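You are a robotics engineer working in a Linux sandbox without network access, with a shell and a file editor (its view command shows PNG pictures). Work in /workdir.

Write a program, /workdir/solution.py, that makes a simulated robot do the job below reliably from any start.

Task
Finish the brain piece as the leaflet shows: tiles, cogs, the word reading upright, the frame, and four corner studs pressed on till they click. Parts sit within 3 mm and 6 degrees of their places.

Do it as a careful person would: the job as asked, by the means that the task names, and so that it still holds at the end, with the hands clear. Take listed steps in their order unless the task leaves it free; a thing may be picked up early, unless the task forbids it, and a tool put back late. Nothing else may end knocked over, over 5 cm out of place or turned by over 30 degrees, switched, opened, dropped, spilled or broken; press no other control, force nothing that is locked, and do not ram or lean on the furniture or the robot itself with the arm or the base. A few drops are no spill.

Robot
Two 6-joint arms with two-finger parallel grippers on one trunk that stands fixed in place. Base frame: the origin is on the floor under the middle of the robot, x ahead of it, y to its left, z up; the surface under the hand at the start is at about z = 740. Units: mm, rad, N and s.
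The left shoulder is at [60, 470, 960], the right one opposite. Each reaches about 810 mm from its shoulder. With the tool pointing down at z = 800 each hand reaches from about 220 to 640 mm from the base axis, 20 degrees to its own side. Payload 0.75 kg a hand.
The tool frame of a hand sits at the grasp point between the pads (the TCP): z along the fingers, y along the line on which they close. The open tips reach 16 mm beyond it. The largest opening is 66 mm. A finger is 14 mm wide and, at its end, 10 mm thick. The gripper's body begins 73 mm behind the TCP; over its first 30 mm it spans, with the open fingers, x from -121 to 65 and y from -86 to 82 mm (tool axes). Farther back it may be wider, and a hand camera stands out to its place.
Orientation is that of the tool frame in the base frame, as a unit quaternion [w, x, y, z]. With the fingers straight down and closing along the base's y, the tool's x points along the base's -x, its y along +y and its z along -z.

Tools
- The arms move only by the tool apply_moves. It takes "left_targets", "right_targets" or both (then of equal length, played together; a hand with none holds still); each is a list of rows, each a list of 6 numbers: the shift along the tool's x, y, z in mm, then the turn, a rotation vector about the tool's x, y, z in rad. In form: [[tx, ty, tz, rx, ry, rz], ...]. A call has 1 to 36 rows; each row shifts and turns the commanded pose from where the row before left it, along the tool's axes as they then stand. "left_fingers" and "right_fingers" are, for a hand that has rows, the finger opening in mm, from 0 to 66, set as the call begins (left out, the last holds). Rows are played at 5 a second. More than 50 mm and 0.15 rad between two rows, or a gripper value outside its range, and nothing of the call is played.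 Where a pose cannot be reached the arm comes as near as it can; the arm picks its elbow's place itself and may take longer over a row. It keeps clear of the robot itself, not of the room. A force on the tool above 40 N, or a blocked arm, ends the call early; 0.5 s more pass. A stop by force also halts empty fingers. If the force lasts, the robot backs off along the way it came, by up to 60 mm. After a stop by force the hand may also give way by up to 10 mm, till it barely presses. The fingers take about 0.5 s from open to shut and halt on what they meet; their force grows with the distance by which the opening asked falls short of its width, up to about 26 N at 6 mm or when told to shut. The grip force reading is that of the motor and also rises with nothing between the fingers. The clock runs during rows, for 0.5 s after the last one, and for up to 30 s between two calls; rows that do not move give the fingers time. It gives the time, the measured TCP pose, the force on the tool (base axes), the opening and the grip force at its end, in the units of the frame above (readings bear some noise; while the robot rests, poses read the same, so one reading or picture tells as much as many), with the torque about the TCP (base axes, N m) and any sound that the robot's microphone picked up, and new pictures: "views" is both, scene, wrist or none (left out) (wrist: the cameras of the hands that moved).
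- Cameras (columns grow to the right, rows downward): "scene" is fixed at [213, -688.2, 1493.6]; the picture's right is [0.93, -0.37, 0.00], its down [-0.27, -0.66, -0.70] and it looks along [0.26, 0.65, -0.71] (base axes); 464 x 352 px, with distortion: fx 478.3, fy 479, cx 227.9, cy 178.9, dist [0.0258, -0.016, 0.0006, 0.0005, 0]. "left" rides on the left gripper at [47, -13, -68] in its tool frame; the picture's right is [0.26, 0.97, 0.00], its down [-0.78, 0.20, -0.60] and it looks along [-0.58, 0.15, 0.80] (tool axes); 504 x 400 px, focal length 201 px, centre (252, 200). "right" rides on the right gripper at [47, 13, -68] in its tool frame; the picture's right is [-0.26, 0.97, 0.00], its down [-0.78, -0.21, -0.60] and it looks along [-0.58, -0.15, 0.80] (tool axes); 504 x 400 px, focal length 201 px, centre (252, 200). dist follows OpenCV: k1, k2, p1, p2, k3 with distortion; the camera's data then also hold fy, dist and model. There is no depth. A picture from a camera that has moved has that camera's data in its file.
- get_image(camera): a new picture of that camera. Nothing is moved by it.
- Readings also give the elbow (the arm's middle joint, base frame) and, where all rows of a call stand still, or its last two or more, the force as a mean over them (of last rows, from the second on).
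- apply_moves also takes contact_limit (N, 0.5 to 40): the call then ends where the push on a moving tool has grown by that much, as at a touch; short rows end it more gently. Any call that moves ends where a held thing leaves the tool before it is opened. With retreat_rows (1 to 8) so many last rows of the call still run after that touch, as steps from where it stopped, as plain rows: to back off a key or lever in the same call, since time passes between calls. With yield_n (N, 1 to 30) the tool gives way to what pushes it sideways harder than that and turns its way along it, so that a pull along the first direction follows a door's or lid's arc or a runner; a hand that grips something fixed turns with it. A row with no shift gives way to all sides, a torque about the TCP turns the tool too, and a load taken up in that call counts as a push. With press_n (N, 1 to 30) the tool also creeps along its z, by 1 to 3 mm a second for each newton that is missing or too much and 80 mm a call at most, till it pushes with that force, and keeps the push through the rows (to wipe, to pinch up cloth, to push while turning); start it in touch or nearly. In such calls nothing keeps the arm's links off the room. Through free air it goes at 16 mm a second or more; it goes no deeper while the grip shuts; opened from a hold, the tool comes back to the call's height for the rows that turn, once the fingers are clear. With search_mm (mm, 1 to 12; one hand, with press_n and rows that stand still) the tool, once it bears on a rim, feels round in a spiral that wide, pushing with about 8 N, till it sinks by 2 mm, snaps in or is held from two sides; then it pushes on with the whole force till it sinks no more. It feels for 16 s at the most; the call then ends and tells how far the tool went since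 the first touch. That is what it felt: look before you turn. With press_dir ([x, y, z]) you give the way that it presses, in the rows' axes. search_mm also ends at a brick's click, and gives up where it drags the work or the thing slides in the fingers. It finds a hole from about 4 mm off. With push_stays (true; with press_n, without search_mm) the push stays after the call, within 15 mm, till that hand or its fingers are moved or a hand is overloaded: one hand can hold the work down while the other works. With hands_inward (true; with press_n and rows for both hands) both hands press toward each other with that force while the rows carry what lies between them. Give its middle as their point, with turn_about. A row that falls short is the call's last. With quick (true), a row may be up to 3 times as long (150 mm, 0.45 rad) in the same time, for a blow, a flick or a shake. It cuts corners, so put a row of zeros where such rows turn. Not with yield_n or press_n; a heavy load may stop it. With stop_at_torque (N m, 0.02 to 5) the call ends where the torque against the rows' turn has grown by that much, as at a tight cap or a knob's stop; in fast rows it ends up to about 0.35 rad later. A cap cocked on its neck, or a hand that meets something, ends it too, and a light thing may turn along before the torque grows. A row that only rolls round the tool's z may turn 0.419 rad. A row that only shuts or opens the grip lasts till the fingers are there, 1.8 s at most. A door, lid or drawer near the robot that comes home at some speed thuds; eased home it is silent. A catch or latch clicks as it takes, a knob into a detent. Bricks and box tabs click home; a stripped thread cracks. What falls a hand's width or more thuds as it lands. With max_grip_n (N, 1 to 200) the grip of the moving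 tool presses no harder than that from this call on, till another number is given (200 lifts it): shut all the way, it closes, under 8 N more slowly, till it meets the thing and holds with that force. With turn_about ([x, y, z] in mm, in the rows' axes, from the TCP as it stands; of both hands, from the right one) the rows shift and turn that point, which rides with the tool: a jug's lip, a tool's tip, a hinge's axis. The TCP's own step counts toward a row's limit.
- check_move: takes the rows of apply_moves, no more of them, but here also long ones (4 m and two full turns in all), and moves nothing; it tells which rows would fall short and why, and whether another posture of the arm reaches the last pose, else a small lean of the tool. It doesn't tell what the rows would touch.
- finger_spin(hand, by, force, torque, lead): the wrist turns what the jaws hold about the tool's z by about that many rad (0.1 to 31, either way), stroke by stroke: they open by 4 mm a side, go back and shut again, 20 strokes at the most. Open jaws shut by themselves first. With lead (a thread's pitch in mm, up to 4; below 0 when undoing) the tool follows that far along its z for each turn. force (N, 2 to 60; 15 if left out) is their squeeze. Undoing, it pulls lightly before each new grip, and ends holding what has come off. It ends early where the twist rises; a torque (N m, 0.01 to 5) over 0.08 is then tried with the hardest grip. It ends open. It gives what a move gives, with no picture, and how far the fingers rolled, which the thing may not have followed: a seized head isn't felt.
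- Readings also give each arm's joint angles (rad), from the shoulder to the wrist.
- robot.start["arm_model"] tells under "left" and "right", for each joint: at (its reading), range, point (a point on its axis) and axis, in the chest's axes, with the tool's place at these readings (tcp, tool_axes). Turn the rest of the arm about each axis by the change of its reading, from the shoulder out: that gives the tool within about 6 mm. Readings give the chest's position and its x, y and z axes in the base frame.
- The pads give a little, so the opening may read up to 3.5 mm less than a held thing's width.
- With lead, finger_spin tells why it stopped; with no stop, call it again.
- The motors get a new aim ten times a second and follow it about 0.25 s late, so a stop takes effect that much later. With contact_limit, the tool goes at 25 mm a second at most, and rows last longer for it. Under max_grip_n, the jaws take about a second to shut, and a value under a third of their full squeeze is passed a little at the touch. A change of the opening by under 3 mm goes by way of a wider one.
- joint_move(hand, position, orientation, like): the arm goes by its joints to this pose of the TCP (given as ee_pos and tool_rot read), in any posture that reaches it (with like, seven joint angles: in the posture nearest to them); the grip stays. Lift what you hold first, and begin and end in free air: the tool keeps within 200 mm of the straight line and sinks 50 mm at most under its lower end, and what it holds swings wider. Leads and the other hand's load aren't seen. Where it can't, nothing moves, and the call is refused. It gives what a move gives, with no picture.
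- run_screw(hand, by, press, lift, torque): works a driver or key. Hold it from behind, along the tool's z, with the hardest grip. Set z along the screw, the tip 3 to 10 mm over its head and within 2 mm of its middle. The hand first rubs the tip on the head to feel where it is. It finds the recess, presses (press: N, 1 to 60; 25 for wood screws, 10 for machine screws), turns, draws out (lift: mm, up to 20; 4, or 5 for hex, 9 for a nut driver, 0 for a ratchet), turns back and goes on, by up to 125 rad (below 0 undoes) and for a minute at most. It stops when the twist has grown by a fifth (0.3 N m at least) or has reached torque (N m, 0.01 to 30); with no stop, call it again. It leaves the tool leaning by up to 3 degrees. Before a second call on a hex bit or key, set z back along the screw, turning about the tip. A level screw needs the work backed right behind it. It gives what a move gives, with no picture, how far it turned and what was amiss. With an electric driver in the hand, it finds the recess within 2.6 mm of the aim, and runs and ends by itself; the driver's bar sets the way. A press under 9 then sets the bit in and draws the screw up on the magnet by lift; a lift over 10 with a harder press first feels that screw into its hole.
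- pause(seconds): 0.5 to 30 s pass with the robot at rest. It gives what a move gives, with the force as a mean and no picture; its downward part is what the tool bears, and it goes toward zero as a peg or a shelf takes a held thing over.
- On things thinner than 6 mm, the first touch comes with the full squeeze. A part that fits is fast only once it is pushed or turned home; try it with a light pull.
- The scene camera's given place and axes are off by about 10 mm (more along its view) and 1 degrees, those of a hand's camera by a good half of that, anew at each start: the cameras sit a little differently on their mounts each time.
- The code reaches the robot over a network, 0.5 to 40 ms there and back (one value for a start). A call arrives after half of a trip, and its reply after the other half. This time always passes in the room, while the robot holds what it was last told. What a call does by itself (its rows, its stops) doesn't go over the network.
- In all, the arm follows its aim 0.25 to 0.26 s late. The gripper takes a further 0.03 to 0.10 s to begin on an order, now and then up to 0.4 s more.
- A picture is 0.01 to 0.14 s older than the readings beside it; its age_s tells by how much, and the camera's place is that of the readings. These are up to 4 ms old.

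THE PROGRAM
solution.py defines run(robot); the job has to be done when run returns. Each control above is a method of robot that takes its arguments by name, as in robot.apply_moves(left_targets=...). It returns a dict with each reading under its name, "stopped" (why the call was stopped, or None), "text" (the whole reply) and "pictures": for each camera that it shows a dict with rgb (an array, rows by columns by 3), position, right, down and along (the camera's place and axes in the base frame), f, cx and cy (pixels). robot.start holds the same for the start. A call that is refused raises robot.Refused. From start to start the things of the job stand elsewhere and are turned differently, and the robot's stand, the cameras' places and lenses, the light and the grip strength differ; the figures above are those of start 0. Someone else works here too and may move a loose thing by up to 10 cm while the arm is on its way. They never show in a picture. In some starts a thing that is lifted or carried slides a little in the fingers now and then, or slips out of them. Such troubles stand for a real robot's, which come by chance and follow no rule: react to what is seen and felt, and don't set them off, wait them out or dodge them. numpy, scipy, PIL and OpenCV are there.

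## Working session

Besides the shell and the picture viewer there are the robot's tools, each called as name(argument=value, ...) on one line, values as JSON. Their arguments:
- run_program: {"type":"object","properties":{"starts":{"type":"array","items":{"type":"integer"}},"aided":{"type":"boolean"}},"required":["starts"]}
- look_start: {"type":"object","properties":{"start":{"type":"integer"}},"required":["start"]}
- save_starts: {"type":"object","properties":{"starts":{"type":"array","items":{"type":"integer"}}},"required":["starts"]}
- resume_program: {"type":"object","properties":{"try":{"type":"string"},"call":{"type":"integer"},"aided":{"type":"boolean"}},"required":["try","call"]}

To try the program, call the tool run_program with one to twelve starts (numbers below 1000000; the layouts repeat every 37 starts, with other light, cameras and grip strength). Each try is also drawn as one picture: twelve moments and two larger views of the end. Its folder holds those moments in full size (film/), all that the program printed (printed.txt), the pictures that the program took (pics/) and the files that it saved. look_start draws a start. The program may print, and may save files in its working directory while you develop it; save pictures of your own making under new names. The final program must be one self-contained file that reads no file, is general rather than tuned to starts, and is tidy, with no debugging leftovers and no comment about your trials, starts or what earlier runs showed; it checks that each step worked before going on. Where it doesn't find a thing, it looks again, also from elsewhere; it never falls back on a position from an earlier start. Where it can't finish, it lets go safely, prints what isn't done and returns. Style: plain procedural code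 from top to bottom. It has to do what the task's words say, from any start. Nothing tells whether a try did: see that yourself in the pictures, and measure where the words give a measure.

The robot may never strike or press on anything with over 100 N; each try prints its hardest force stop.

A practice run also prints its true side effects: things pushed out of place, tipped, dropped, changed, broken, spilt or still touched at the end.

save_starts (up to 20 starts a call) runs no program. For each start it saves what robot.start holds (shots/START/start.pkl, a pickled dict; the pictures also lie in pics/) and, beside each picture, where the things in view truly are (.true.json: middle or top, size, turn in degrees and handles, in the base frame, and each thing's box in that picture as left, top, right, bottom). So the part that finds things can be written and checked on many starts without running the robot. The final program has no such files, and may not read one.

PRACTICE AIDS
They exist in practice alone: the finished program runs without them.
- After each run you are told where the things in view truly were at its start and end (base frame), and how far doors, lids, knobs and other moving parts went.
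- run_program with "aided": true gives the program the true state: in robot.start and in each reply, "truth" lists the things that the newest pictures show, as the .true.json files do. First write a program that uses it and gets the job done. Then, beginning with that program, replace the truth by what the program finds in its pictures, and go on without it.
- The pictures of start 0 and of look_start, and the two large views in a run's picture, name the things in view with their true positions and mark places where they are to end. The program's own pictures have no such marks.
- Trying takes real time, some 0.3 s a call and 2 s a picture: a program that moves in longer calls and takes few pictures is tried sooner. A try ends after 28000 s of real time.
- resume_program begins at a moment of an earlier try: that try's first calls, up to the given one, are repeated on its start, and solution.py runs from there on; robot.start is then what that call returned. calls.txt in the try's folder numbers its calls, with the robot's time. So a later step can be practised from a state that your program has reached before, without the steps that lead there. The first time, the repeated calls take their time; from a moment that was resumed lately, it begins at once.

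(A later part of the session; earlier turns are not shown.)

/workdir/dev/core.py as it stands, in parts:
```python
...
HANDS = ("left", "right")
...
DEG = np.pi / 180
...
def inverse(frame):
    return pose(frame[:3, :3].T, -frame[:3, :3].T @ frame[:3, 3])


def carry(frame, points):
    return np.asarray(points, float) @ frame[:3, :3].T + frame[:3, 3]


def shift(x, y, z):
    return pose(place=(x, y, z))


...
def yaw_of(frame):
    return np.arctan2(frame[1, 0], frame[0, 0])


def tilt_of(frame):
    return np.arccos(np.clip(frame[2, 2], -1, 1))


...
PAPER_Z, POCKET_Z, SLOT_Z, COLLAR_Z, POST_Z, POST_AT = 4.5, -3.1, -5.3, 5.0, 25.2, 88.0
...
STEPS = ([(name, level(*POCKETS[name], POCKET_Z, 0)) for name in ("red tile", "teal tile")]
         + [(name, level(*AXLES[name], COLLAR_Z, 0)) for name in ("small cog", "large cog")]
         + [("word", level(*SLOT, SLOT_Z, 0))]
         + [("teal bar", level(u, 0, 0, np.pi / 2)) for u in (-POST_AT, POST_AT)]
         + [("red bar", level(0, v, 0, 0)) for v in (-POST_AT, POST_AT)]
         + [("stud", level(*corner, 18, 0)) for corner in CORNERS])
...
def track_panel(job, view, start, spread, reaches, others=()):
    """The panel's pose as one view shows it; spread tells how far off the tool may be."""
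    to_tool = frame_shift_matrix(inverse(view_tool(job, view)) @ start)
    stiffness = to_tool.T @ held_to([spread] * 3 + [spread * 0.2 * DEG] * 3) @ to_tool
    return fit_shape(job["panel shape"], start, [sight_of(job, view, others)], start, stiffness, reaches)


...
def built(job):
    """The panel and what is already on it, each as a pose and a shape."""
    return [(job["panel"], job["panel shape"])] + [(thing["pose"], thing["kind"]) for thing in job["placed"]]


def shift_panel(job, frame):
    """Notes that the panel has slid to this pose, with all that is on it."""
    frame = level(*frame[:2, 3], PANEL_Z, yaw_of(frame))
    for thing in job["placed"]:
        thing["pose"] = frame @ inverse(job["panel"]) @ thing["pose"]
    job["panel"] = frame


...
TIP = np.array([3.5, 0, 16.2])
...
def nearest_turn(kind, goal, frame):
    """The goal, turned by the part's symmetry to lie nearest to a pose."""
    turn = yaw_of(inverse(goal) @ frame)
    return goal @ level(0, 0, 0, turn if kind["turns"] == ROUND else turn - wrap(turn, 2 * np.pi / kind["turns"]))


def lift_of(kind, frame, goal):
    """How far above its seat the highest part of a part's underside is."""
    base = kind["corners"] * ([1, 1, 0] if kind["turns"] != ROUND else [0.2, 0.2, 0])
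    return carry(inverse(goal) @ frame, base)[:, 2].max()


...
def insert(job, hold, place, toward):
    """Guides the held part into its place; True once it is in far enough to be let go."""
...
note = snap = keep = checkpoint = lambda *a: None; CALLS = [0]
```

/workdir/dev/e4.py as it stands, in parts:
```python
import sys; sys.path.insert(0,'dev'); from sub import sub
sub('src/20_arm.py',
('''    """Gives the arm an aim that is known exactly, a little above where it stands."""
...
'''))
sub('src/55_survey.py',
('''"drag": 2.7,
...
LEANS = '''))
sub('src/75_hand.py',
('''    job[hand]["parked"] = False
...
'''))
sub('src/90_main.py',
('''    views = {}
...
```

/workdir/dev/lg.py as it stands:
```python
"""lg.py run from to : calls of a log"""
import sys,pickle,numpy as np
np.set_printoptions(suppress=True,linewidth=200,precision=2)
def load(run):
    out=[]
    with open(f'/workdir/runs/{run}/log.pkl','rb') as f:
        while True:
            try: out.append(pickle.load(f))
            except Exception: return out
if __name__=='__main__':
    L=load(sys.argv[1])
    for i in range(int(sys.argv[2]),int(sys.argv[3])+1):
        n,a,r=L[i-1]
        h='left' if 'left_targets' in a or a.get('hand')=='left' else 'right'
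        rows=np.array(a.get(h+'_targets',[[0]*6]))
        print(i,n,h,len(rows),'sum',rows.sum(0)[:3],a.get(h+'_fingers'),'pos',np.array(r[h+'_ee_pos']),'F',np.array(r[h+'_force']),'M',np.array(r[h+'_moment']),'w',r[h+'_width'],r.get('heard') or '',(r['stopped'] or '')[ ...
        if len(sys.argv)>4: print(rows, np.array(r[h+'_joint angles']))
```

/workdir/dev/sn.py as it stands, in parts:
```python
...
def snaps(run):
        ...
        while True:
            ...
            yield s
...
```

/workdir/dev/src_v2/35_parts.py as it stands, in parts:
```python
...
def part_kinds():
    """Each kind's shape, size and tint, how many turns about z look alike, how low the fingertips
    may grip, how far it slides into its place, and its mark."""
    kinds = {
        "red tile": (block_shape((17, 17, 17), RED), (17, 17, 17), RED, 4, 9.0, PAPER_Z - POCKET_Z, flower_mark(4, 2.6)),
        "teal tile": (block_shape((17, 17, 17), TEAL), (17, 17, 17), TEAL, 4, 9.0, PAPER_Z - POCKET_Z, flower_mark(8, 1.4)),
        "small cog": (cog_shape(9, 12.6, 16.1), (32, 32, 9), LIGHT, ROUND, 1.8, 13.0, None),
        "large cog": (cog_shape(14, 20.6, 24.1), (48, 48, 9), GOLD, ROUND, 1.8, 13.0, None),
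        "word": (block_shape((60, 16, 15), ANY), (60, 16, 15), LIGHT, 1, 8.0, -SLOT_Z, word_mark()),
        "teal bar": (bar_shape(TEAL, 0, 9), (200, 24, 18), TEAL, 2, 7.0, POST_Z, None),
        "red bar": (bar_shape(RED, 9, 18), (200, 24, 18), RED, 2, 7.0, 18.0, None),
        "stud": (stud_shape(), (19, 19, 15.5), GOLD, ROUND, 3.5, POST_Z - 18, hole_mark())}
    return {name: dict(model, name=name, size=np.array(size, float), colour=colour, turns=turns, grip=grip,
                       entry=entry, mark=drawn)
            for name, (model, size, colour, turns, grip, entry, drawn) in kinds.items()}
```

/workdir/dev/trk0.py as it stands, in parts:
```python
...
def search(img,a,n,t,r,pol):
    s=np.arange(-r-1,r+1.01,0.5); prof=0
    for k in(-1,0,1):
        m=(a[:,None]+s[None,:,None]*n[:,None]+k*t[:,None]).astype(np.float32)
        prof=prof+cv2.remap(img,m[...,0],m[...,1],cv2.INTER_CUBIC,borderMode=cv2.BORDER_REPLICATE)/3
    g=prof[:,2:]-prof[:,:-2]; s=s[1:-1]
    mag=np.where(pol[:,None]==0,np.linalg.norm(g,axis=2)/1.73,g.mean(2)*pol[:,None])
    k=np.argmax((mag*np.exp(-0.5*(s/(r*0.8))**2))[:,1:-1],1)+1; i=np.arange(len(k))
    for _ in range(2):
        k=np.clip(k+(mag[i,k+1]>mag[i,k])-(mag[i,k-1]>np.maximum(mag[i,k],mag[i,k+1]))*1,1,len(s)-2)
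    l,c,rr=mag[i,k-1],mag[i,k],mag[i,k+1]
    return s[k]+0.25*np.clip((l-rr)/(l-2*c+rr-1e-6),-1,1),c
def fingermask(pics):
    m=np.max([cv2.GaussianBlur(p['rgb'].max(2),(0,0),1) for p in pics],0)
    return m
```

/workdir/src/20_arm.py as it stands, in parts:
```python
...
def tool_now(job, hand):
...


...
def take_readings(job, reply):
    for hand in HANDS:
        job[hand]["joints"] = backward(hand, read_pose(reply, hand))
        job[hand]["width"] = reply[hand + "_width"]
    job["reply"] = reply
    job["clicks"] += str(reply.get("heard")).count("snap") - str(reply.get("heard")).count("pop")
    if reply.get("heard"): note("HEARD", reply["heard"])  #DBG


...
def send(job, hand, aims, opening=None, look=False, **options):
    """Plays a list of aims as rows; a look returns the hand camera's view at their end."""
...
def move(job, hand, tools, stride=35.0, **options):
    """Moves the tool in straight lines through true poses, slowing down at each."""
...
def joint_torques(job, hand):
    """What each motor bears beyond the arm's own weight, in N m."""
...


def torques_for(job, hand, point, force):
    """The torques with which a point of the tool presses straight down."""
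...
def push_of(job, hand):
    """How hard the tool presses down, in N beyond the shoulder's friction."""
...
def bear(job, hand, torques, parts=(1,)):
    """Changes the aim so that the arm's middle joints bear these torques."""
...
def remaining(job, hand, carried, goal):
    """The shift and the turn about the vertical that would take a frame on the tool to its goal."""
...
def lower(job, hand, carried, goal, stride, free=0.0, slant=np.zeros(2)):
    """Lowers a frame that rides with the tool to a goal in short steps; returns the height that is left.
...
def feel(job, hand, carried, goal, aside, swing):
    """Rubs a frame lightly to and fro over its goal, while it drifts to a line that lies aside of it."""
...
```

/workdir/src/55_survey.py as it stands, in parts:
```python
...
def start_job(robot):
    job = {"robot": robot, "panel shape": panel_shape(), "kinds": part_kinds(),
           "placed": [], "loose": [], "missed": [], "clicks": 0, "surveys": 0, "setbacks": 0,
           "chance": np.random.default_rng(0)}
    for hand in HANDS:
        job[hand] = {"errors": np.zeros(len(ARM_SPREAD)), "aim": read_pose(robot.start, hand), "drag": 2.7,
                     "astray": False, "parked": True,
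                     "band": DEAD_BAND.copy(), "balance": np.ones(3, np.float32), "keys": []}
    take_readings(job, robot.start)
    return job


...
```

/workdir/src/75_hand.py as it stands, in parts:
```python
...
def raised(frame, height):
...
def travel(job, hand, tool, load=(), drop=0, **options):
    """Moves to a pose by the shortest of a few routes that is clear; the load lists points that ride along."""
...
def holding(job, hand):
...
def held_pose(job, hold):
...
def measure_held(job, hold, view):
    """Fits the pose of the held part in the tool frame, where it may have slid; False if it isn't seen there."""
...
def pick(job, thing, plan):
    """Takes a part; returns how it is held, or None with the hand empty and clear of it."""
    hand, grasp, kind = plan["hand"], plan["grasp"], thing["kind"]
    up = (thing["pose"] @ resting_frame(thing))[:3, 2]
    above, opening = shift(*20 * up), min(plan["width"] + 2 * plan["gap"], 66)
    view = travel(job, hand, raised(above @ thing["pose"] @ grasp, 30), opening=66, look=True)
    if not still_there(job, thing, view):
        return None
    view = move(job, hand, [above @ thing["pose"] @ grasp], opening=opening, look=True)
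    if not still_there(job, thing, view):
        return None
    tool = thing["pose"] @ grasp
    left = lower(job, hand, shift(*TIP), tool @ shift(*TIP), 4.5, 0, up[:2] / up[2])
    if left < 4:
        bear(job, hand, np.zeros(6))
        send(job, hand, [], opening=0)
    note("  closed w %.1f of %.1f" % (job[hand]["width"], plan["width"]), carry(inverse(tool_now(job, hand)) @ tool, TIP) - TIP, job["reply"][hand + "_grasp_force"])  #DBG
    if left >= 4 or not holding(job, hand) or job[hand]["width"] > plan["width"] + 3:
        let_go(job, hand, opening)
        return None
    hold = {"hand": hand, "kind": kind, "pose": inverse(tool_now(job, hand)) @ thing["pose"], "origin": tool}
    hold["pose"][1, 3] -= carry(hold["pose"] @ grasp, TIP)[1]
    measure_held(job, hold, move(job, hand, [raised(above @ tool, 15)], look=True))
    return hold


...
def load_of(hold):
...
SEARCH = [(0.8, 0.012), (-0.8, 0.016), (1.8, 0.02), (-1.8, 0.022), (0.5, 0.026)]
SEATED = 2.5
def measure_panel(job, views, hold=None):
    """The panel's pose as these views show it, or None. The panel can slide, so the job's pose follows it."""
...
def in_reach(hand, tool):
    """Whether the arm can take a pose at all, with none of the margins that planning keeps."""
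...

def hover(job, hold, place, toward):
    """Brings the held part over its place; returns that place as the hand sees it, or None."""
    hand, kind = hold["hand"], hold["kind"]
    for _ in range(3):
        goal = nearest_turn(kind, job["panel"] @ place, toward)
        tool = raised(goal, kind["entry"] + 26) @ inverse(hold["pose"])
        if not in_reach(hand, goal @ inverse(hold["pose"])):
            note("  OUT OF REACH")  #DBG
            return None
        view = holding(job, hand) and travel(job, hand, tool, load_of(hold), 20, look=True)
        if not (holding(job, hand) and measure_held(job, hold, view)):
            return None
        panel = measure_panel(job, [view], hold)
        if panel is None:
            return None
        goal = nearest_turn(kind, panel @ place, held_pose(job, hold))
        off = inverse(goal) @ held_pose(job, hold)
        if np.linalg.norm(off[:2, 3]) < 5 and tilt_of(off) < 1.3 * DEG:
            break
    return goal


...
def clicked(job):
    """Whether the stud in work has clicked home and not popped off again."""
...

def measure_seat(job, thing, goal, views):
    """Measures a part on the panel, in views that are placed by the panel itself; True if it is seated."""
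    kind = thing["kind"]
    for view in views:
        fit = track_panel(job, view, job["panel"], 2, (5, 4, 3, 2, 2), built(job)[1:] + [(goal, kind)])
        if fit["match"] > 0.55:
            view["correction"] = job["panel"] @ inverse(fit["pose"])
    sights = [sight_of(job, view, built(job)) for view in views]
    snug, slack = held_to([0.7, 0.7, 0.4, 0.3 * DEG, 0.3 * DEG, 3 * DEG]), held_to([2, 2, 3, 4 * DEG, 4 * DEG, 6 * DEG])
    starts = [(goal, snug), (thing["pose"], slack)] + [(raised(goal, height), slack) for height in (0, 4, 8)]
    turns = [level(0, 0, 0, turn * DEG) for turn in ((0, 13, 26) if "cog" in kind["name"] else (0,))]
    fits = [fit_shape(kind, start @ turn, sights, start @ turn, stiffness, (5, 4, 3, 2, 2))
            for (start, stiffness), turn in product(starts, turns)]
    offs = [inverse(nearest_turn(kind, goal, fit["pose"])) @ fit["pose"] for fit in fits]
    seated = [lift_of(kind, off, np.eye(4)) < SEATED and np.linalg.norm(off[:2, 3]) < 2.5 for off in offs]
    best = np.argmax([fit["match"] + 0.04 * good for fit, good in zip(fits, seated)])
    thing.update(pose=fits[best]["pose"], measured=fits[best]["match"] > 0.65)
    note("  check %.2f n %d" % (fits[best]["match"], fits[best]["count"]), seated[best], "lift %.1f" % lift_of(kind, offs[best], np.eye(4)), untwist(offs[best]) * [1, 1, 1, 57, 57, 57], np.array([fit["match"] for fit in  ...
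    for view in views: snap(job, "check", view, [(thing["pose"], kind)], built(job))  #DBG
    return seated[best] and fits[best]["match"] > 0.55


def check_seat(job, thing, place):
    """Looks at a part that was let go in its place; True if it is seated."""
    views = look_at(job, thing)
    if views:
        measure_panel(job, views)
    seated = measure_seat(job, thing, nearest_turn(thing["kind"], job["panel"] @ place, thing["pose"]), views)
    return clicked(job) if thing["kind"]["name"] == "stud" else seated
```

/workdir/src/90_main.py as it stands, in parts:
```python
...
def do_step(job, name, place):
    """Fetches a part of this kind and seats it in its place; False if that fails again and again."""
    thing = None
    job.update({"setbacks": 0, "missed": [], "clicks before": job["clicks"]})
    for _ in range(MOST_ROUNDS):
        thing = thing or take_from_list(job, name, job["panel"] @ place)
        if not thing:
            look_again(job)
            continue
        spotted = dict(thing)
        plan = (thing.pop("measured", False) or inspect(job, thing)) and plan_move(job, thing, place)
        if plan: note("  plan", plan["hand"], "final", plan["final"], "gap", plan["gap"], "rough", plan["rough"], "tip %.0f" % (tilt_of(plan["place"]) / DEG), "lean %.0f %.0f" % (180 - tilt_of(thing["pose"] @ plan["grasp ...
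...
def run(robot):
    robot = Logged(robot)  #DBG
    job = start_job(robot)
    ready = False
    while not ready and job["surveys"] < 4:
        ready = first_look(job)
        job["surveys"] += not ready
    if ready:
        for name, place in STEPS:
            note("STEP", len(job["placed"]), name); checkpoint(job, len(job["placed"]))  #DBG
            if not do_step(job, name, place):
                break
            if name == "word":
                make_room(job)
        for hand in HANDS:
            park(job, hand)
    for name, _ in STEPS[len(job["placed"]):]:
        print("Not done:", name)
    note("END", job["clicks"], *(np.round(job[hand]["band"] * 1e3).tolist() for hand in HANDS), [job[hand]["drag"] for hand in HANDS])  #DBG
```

View /workdir/dev/a.png

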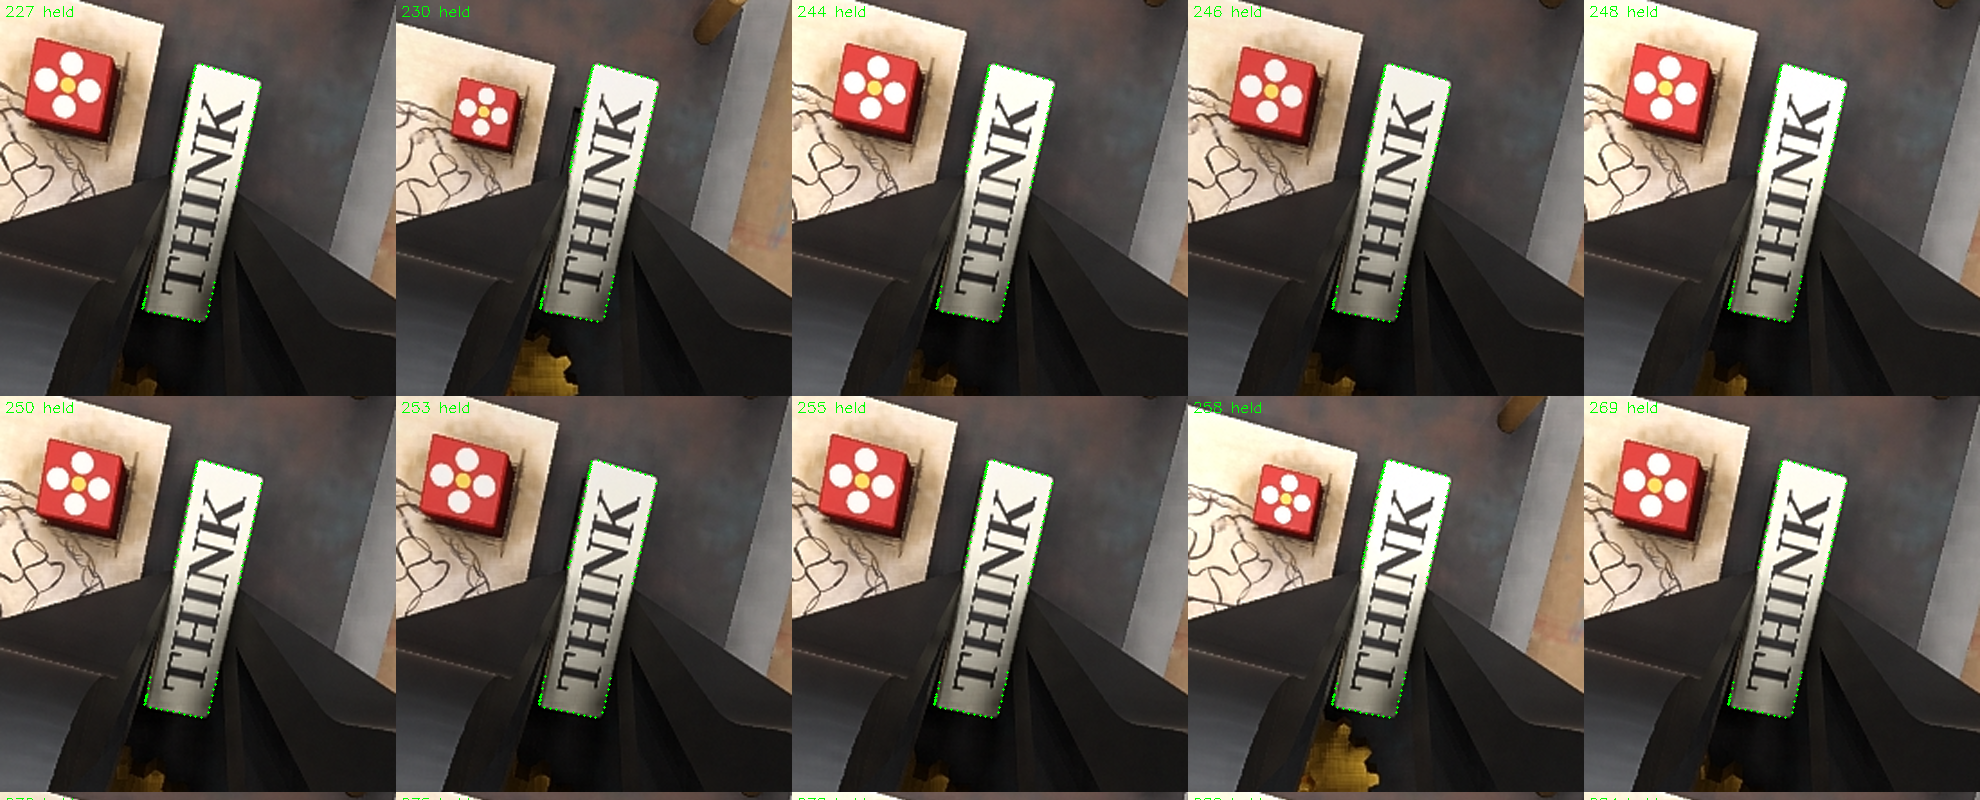

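```bash
cd /workdir; cat > dev/k6.py <<'E'
import sys; sys.path.insert(0,'dev'); from sn import *
np.set_printoptions(suppress=True,linewidth=200,precision=1)
for run in sys.argv[1:]:
  L={int(l.split('|')[0]):l.split('left')[1].strip() for l in open(f'runs/{run}/notes.txt') if '   left ' in l}
  for s in snaps(run):
    if s['tag']=='held' and s['call'] in L:
        f,kind=s['items'][0]; job=s['job']
        fit=track_panel(job,s['view'],job['panel'],1.5,(7,5,4,3,2,2),s['others'][1:]+[(f,kind)])
        goal=nearest_turn(kind,fit['pose']@STEPS[len(s['others'])-1][1],f)
        off=inverse(goal)@f
        print(run[9:],s['call'],kind['name'],'|',L[s['call']],'| %.2f %d left %.1f'%(fit['match'],fit['count'],lift_of(kind,f,goal)),off[:3,3],'%.1f'%(yaw_of(off)/DEG),flush=True)
E
python3 dev/k6.py 016_start7 016_start9 016_start19 > dev/k6.txt; grep "tile\|word" dev/k6.txt | awk 'NR<24 || NR%2==0' | cut -c1-130; grep "stud\|bar\|cog" dev/k6.txt | awk 'NR%4==0' | cut -c1-130
```

```text
7 69 red tile | 5.9 tilt 16.0 [-1.19  0.65  3.52] | 0.89 80 left 6.0 [-0.8  0.8  3.6] 0.1
7 85 red tile | 6.0 tilt 1.8 [ 1.56 -0.38  5.59] | 0.78 81 left 6.3 [ 1.3 -0.1  5.9] -0.2
7 88 red tile | 5.9 tilt 1.6 [ 1.92 -0.59  5.52] | 0.80 80 left 6.2 [ 1.5 -0.2  5.9] -0.1
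7 90 red tile | 5.9 tilt 1.6 [ 1.61 -0.58  5.57] | 0.78 80 left 6.2 [ 1.1 -0.1  5.9] 0.3
7 93 red tile | 5.1 tilt 0.4 [ 0.58 -0.13  5.07] | 0.80 76 left 5.5 [-0.3  0.3  5.3] -0.2
7 108 red tile | 4.6 tilt 1.8 [-0.9   0.07  4.24] | 0.82 74 left 4.7 [-1.2  0.1  4.4] 0.3
7 139 red tile | 6.2 tilt 0.2 [ 1.78 -2.02  6.21] | 0.87 90 left 6.3 [ 1.7 -1.7  6.2] 0.3
7 142 red tile | 2.1 tilt 1.5 [0.16 1.06 1.84] | 0.91 74 left 1.9 [0.2 1.  1.7] 0.7
7 180 teal tile | 6.7 tilt 1.5 [ 0.58 -0.52  6.34] | 0.85 73 left 6.9 [ 0.7 -0.3  6.6] -0.1
7 182 teal tile | 6.9 tilt 2.0 [ 0.75 -0.54  6.46] | 0.89 72 left 7.3 [ 0.4 -0.2  6.9] 0.0
7 185 teal tile | 3.7 tilt 2.3 [1.22 0.43 3.21] | 0.90 65 left 3.7 [-0.4  0.8  3.2] 0.4
7 297 word | 4.0 tilt 1.7 [-1.54 -0.52  3.32] | 0.90 50 left 4.0 [-0.7 -0.4  3.3] 0.3
7 299 word | 1.0 tilt 1.6 [ 0.94 -0.25  0.38] | 0.88 47 left 1.2 [ 1.9 -0.3  0.5] 1.1
9 48 red tile | 1.6 tilt 0.7 [0.35 0.04 1.45] | 0.93 144 left 1.5 [ 0.1 -0.   1.4] -0.4
9 82 teal tile | 6.6 tilt 0.8 [1.47 1.96 6.45] | 0.94 144 left 6.9 [1.3 1.7 6.7] -0.2
9 85 teal tile | 3.4 tilt 0.8 [0.19 1.21 3.26] | 0.98 126 left 3.5 [0.1 0.8 3.3] 0.1
9 215 word | 7.7 tilt 1.4 [-1.68  0.69  6.97] | 0.99 30 left 7.7 [-1.6  0.2  6.9] 0.0
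9 217 word | 8.0 tilt 1.5 [-0.91  1.15  7.22] | 0.99 33 left 8.1 [-1.7  0.4  7.3] 0.4
9 219 word | 7.3 tilt 1.5 [1.55 2.38 6.82] | 0.94 31 left 7.5 [-0.2  0.2  6.9] 0.0
9 222 word | 4.6 tilt 0.7 [0.51 0.49 4.24] | 0.95 30 left 4.5 [-0.9 -0.3  4. ] -0.1
9 224 word | 3.9 tilt 1.1 [1.16 0.23 3.29] | 0.93 30 left 4.0 [-0.5 -0.3  3.2] -0.0
9 226 word | 4.1 tilt 1.6 [ 0.56 -0.96  3.22] | 0.98 30 left 4.0 [-0.7 -0.4  3. ] 0.5
9 239 word | 6.9 tilt 1.0 [-0.48  0.12  6.58] | 0.99 29 left 7.1 [-0.4  0.2  6.7] -0.2
9 246 word | 6.9 tilt 0.8 [1.82 0.69 6.74] | 0.99 33 left 7.0 [1.  0.1 6.8] -0.4
9 254 word | 3.7 tilt 0.6 [2.2  3.25 3.38] | 0.92 30 left 3.7 [ 0.1 -0.   3.2] -0.1
9 259 word | 3.3 tilt 1.3 [1.   1.86 2.57] | 0.97 29 left 3.5 [-0.5 -0.4  2.7] 0.1
9 275 word | 7.0 tilt 1.8 [1.57 1.06 6.3 ] | 0.99 32 left 6.9 [ 0.5 -0.   6.2] -0.5
9 282 word | 7.1 tilt 1.3 [1.37 1.42 6.46] | 0.99 29 left 6.7 [0.8 0.1 6.1] 0.0
9 289 word | 4.4 tilt 1.2 [1.76 2.05 4.02] | 0.94 29 left 3.8 [-0.1  0.   3.6] -0.1
19 47 red tile | 2.6 tilt 0.8 [0.42 0.65 2.42] | 0.83 159 left 2.3 [0.5 0.4 2.2] 0.2
19 87 teal tile | 0.6 tilt 2.1 [0.34 1.68 0.18] | 0.96 46 left 0.1 [ 0.4  2.3 -0.4] -0.4
19 215 word | 4.2 tilt 1.3 [1.38 0.34 3.57] | 0.93 114 left 4.1 [ 0.8 -0.1  3.4] 0.2
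19 221 word | 4.6 tilt 1.6 [1.95 1.84 3.77] | 0.95 110 left 4.5 [-0.3 -0.3  3.6] -0.8
19 227 word | 4.3 tilt 1.8 [1.77 0.67 3.38] | 0.92 115 left 4.5 [ 0.7 -0.4  3.5] -0.3
19 246 word | 5.7 tilt 1.9 [1.24 2.03 5.34] | 0.91 129 left 5.4 [1.  2.3 5.1] -0.1
19 250 word | 5.3 tilt 1.3 [0.8  0.96 5.02] | 0.92 125 left 5.2 [0.4 1.2 5. ] -0.5
19 255 word | 4.2 tilt 0.8 [ 1.76 -0.05  3.73] | 0.93 111 left 4.1 [ 0.7 -0.1  3.6] -0.2
19 272 word | 4.5 tilt 1.6 [2.67 1.18 4.07] | 0.95 115 left 4.3 [ 1.5 -0.1  3.9] -0.1
19 278 word | 4.3 tilt 0.9 [1.22 1.31 3.96] | 0.95 114 left 4.2 [-0.4 -0.4  3.8] -0.6
19 284 word | 4.0 tilt 0.6 [ 0.91 -0.09  3.66] | 0.94 116 left 4.1 [ 0.2 -0.7  3.7] -0.5
19 325 word | 3.5 tilt 0.9 [0.75 0.51 3.21] | 0.92 123 left 3.6 [0.9 0.3 3.3] 0.4
7 259 large cog | 6.0 tilt 1.2 [ 0.15 -0.07  5.89] | 0.82 123 left 5.7 [0.5 0.2 5.7] -0.0
7 370 teal bar | 0.6 tilt 1.1 [0.22 0.81 0.28] | 0.82 84 left 0.6 [-0.1  0.5  0.1] 0.1
7 450 red bar | 12.1 tilt 0.6 [ 2.76  0.37 11.12] | 1.00 1 left 12.4 [ 2.7  0.4 11.5] -0.1
7 494 red bar | 9.1 tilt 0.9 [ 1.05 -0.64  8.67] | 1.00 36 left 9.2 [ 0.7 -0.5  8.8] 0.0
7 508 red bar | -0.4 tilt 1.2 [ 0.31  0.09 -0.8 ] | 0.85 80 left 0.6 [ 0.1  0.2 -0.7] 0.3
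7 604 stud | 5.8 tilt 1.1 [-0.62 -0.07  5.78] | 0.92 74 left 6.1 [-0.9  0.4  6.1] 0.0
7 676 stud | 5.4 tilt 0.8 [ 0.72 -0.54  5.36] | 0.99 56 left 5.5 [ 0.8 -0.7  5.4] 0.0
9 156 large cog | 7.0 tilt 0.7 [0.54 0.64 6.94] | 0.87 183 left 6.9 [0.5 0.7 6.9] -0.0
9 431 teal bar | 25.3 tilt 0.8 [-1.38 -1.69 24.94] | 1.00 36 left 25.3 [-1.3 -1.7 25.1] -0.3
9 478 red bar | 13.0 tilt 0.9 [-0.14  0.04 11.71] | 1.00 38 left 12.7 [-0.3  0.2 11.4] 0.0
9 560 stud | 2.0 tilt 1.0 [0.5  0.29 1.94] | 0.92 74 left 0.7 [ 0.8 -0.   0.7] -0.0
19 119 small cog | 6.7 tilt 1.0 [ 0.25 -0.14  6.6 ] | 0.78 105 left 6.6 [0.4 0.  6.5] 0.0
19 362 teal bar | 19.5 tilt 0.4 [ 0.66 -1.18 18.67] | 0.95 17 left 20.7 [ 1.  -0.2 19.5] 0.0
19 467 teal bar | 20.3 tilt 0.3 [ 0.88 -0.16 20.16] | 1.00 7 left 20.2 [ 0.7  0.  20. ] -0.2
19 522 red bar | 6.3 tilt 2.1 [0.65 0.33 3.08] | 0.83 46 left 6.6 [0.5 0.7 2.7] -0.0
19 564 red bar | 15.1 tilt 4.3 [1.78 1.09 7.53] | 0.81 52 left 17.3 [2.8 0.7 9.7] 0.0
19 639 stud | 2.1 tilt 0.6 [-0.05 -0.23  2.11] | 0.85 33 left 2.7 [-0.1 -0.2  2.7] -0.0
```

```bash
cd /workdir; python3 dev/lg.py 016_start19 140 143 v | cut -c1-150 | grep -v '^ \[ *-\?0\. *-\?0\. '; python3 dev/lg.py 016_start16 179 181 v| cut -c1-150; cat > dev/k7.py <<'E'
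import sys,pickle,glob; sys.path.insert(0,'dev'); from core import *
np.set_printoptions(suppress=True,linewidth=200,precision=1)
D=[]
for d in glob.glob('runs/016*'):
    f=open(d+'/log.pkl','rb'); L=[]
    try:
        while 1: L.append(pickle.load(f))
    except EOFError: pass
    for i in range(2,len(L)):
        n,a,r=L[i]
        for h in HANDS:
            if a.get(h+'_fingers')==0 and len(L[i-1][1].get(h+'_targets',[]))==1:
                p=[np.array(L[j][2][h+'_ee_pos']) for j in (i-2,i-1,i)]
                D.append(np.r_[np.linalg.norm((p[1]-p[0])[:2]),(p[1]-p[0])[2],np.linalg.norm((p[2]-p[1])[:2]),(p[2]-p[1])[2]])
D=np.array(D); print(len(D)); print(np.percentile(D,[1,10,50,75,90,97,100],axis=0))
E
python3 dev/k7.py
```

```text
140 apply_moves left 1 sum [0.91 0.47 0.56] None pos [573.3 128.2 771.8] F [-14.8  11.1   3.2] M [-0.23 -0.31  0.  ] w 58.0  
[[ 0.91  0.47  0.56 -0.    0.01  0.  ]] [ 0.58  0.99  0.    0.97  0.03  0.91 -0.04]
141 apply_moves left 1 sum [ 2.39 -2.2   2.72] None pos [570.4 127.7 767.1] F [-8.1  6.5  4.9] M [ 0.32  0.28 -0.01] w 58.0  
[[ 2.39 -2.2   2.72  0.    0.01  0.  ]] [ 0.58  0.99  0.    0.96  0.03  0.92 -0.04]
142 apply_moves left 1 sum [ -5.87   0.3  -10.21] None pos [573.4 126.2 773.9] F [-17.8  12.9   2.3] M [-0.29 -0.3   0.  ] w 58.0  
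[[ -5.87   0.3  -10.21  -0.    -0.02   0.  ]] [ 0.58  0.99  0.    0.94  0.03  0.94 -0.04]
143 apply_moves left 2 sum [0. 0. 0.] 0.0 pos [573.3 125.7 774.4] F [-7.4  5.1  1.1] M [ 0.1  -0.01 -0.03] w 0.0  
[[0. 0. 0. 0. 0. 0.]
179 apply_moves left 1 sum [1.74 0.19 1.47] None pos [613.5   6.3 776.5] F [-12.6  13.7   8.8] M [0.34 0.07 0.25] w 66.0  
[[ 1.74  0.19  1.47  0.   -0.   -0.01]] [ 0.78  1.17  0.    0.82 -0.88  0.4   1.1 ]
180 apply_moves left 1 sum [-17.4   -1.29  -7.91] None pos [614.8   7.  777.1] F [ 4.5 -5.4 -3.9] M [0.22 0.16 0.32] w 66.0  
[[-17.4   -1.29  -7.91   0.    -0.02  -0.01]] [ 0.78  1.17  0.    0.82 -0.88  0.4   1.1 ]
181 apply_moves left 2 sum [0. 0. 0.] 0.0 pos [617.7   9.3 779.5] F [ 1.5  0.2 -1.3] M [0.09 0.11 0.13] w 0.2  
[[0. 0. 0. 0. 0. 0.]
 [0. 0. 0. 0. 0. 0.]] [ 0.78  1.17  0.    0.82 -0.9   0.4   1.11]
192
[[ 0.1 -1.6  0.  -0.8]
 [ 0.1 -0.7  0.1 -0.2]
 [ 0.5 -0.1  0.3  0.1]
 [ 0.9  0.1  0.6  0.2]
 [ 1.2  0.6  0.9  0.4]
 [ 1.7  1.4  1.3  0.7]
 [ 3.4  6.8  3.7  2.4]]
```

```bash
cd /workdir; cat > dev/e5.py <<'E'
import sys; sys.path.insert(0,'dev'); from sub import sub
sub('src/20_arm.py',
('''    job["clicks"] += str(reply.get("heard")).count("snap") - str(reply.get("heard")).count("pop")
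''','''    heard = str(reply.get("heard"))
    if "snap" in heard or "pop" in heard:
        job["clicked"] = heard.rfind("snap") > heard.rfind("pop")
'''))
sub('src/55_survey.py',('"clicks": 0','"clicked": False'))
sub('src/35_parts.py',('LIGHT, 1, 8.0, -SLOT_Z','LIGHT, 1, 9.0, -SLOT_Z'))
sub('src/90_main.py',('''job.update({"setbacks": 0, "missed": [], "clicks before": job["clicks"]})''','''job.update(setbacks=0, missed=[], clicked=False)'''),
('note("END", job["clicks"],','note("END", len(job["placed"]),'))
s=open('src/75_hand.py').read()
a,b=s.index('def hover(job'),s.index('def measure_seat')
s=s[:a]+'''def goal_of(job, hold, place):
    """Where the held part is to go, by the panel as its hand has last seen it."""
    return nearest_turn(hold["kind"], hold["panel"] @ place, held_pose(job, hold))


def hover(job, hold, place, toward):
    """Brings the held part over its place and measures the panel from there; False if that fails."""
    hand, kind = hold["hand"], hold["kind"]
    for _ in range(3):
        goal = nearest_turn(kind, job["panel"] @ place, toward)
        if not (holding(job, hand) and in_reach(hand, goal @ inverse(hold["pose"]))):
            note("  OUT OF REACH", holding(job, hand))  #DBG
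            return False
        tool = raised(goal, kind["entry"] + 26) @ inverse(hold["pose"])
        view = travel(job, hand, tool, load_of(hold), 20, look=True)
        if not (holding(job, hand) and measure_held(job, hold, view)):
            return False
        hold["panel"] = measure_panel(job, [view], hold)
        if hold["panel"] is None:
            return False
        off = inverse(goal_of(job, hold, place)) @ held_pose(job, hold)
        if np.linalg.norm(off[:2, 3]) < 5 and tilt_of(off) < 1.3 * DEG:
            break
    return True


def look_closely(job, hold):
    """Measures the held part and the panel once more; either may have slid at the touch."""
    view = send(job, hold["hand"], [], look=True)
    measure_held(job, hold, view)
    others = built(job)[1:] + [(held_pose(job, hold), hold["kind"])]
    fit = track_panel(job, view, hold["panel"], 1.5, (7, 5, 4, 3, 2, 2), others)
    note("  close %.2f n %d" % (fit["match"], fit["count"]), carry(fit["pose"] @ inverse(hold["panel"]), held_pose(job, hold)[:3, 3]) - held_pose(job, hold)[:3, 3])  #DBG
    if fit["match"] > 0.7 and fit["count"] > 24:
        hold["panel"] = fit["pose"]
        shift_panel(job, fit["pose"])


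def sink(job, hold, place, height, enough):
    """Lowers the held part to a height above its seat, feeling for the way till it is low enough.

    Returns how high it stays. It is steered to the goal down to its entry, and guided by its seat below that.
    """
    hand, kind = hold["hand"], hold["kind"]
    for search in SEARCH + [None]:
        frame, goal = held_pose(job, hold), goal_of(job, hold, place)
        target = height - min(lift_of(kind, frame, goal) - (inverse(goal) @ frame)[2, 3], 2)
        lower(job, hand, hold["pose"], raised(goal, target), 3.5, kind["entry"] - target)
        look_closely(job, hold)
        frame, goal = held_pose(job, hold), goal_of(job, hold, place)
        left = lift_of(kind, frame, goal)
        note("  left %.1f tilt %.1f" % (left, tilt_of(inverse(goal) @ frame) / DEG), (inverse(goal) @ frame)[:3, 3])  #DBG
        if left < enough or not search or not holding(job, hand) or tilt_of(inverse(goal) @ frame) > 6 * DEG:
            return left
        feel(job, hand, hold["pose"], goal, *search)


def press_home(job, hold):
    """Presses the held stud straight down, harder and harder till it clicks."""
    hand = hold["hand"]
    for force in (6, 10, 14, 19):
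        if job["clicked"] or job["reply"]["stopped"]:
            break
        bear(job, hand, torques_for(job, hand, hold["pose"][:3, 3], force), (0.4, 0.7, 1, 1))
        note("  pressed", force, held_pose(job, hold)[:3, 3], "push %.1f" % push_of(job, hand), joint_torques(job, hand), torques_for(job, hand, hold["pose"][:3, 3], force))  #DBG


def insert(job, hold, place, toward):
    """Guides the held part into its place; True once it is in far enough to be let go."""
    hand, kind, entry = hold["hand"], hold["kind"], hold["kind"]["entry"]
    caught = max(entry - 2.4, 4.6)
    for attempt in range(3):
        if not hover(job, hold, place, toward):
            return False
        left = sink(job, hold, place, entry - 4.5, caught)
        if left < caught and entry > 10:
            left = sink(job, hold, place, 0, SEATED)
        if left < caught and kind["name"] == "stud":
            press_home(job, hold)
        if job["clicked"] or (left < caught and (left < SEATED + 1 or attempt or "bar" not in kind["name"])):
            return True
        if not holding(job, hand):
            return False
        bear(job, hand, np.zeros(6))
        move(job, hand, [raised(tool_now(job, hand), entry + 15 - left)], stride=8)
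    return False


'''+s[b:]
s=s.replace('return clicked(job) if','return job["clicked"] if')
open('src/75_hand.py','w').write(s)
sub('src/75_hand.py',('''    left = lower(job, hand, shift(*TIP), tool @ shift(*TIP), 4.5, 0, up[:2] / up[2])
    if left < 4:
        bear(job, hand, np.zeros(6))
        send(job, hand, [], opening=0)
''','''    for _ in range(2):
        lower(job, hand, shift(*TIP), tool @ shift(*TIP), 4.5, 0, up[:2] / up[2])
        bear(job, hand, np.zeros(6))
        left = -remaining(job, hand, shift(*TIP), tool @ shift(*TIP))[0][2]
        if left < 2.2:
            break
    if left < 4:
        send(job, hand, [], opening=0)
'''))
E
python3 dev/e5.py; dev/build.sh; cat dev/res.py | head -40; (SL=4 python3 dev/p1.py $(seq 0 2 36) > dev/p1a.txt &  SL=4 python3 dev/p1.py $(seq 1 2 35) > dev/p1b.txt; wait); grep -h "FAIL" dev/p1?.txt; grep -h "^\(30\|17\|12\|20\|33\) " dev/p1?.txt; cat dev/p1?.txt | wc -l
```

```text
"""judge a pasted truth? no: prints goal positions for a layout"""
import sys,pickle; sys.path.insert(0,'dev'); from core import *
T=pickle.load(open('dev/truth0.pkl','rb')); K=part_kinds()
for S in sys.argv[1:]:
    p=[t for t in T[int(S)%37] if 'panel' in t['name']][0]; P=level(*p['centre'][:2],756,p['yaw']*DEG)
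    print(S,p['centre'],p['yaw'],[(n,carry(P@g,[0,0,K[n]['size'][2]/2]).round(1).tolist()) for n,g in STEPS])
15 r15 r30 r-30 l5 r-30>(506,-312)r10 l5 l0>(350,0)r0 r5 r10RT5!586>(470,-288)r0T5>(350,-264)r40T5!590 l35 FAIL[628. -83.] r0 r20!586 18s
12 r0 l25 r30 l0 r0 l0 l0>(302,216)r30 r0 r10 l0 l5 r0 r5 8s
20 r0 l25 l30 l0 l5 l0 l0>(302,216)r30 r0 r10 l0 r20!590>(302,-144)l25 l15 r10 10s
30 r20 l15 r0 l20 r25 l0 l-30 r5 r0 r0 l45>(302,120)l-25>(302,120)l0 r20 l25 9s
17 r0 l-20 l0 l0 r0 l0 l0>(302,216)r30 r0 r10 l0 l5 r0 r30 7s
33 l15 l20 r15 l0 r-10 l0 l0>(314,216)r30 r0 r10 l0 r40 r0 r5 7s
37
```

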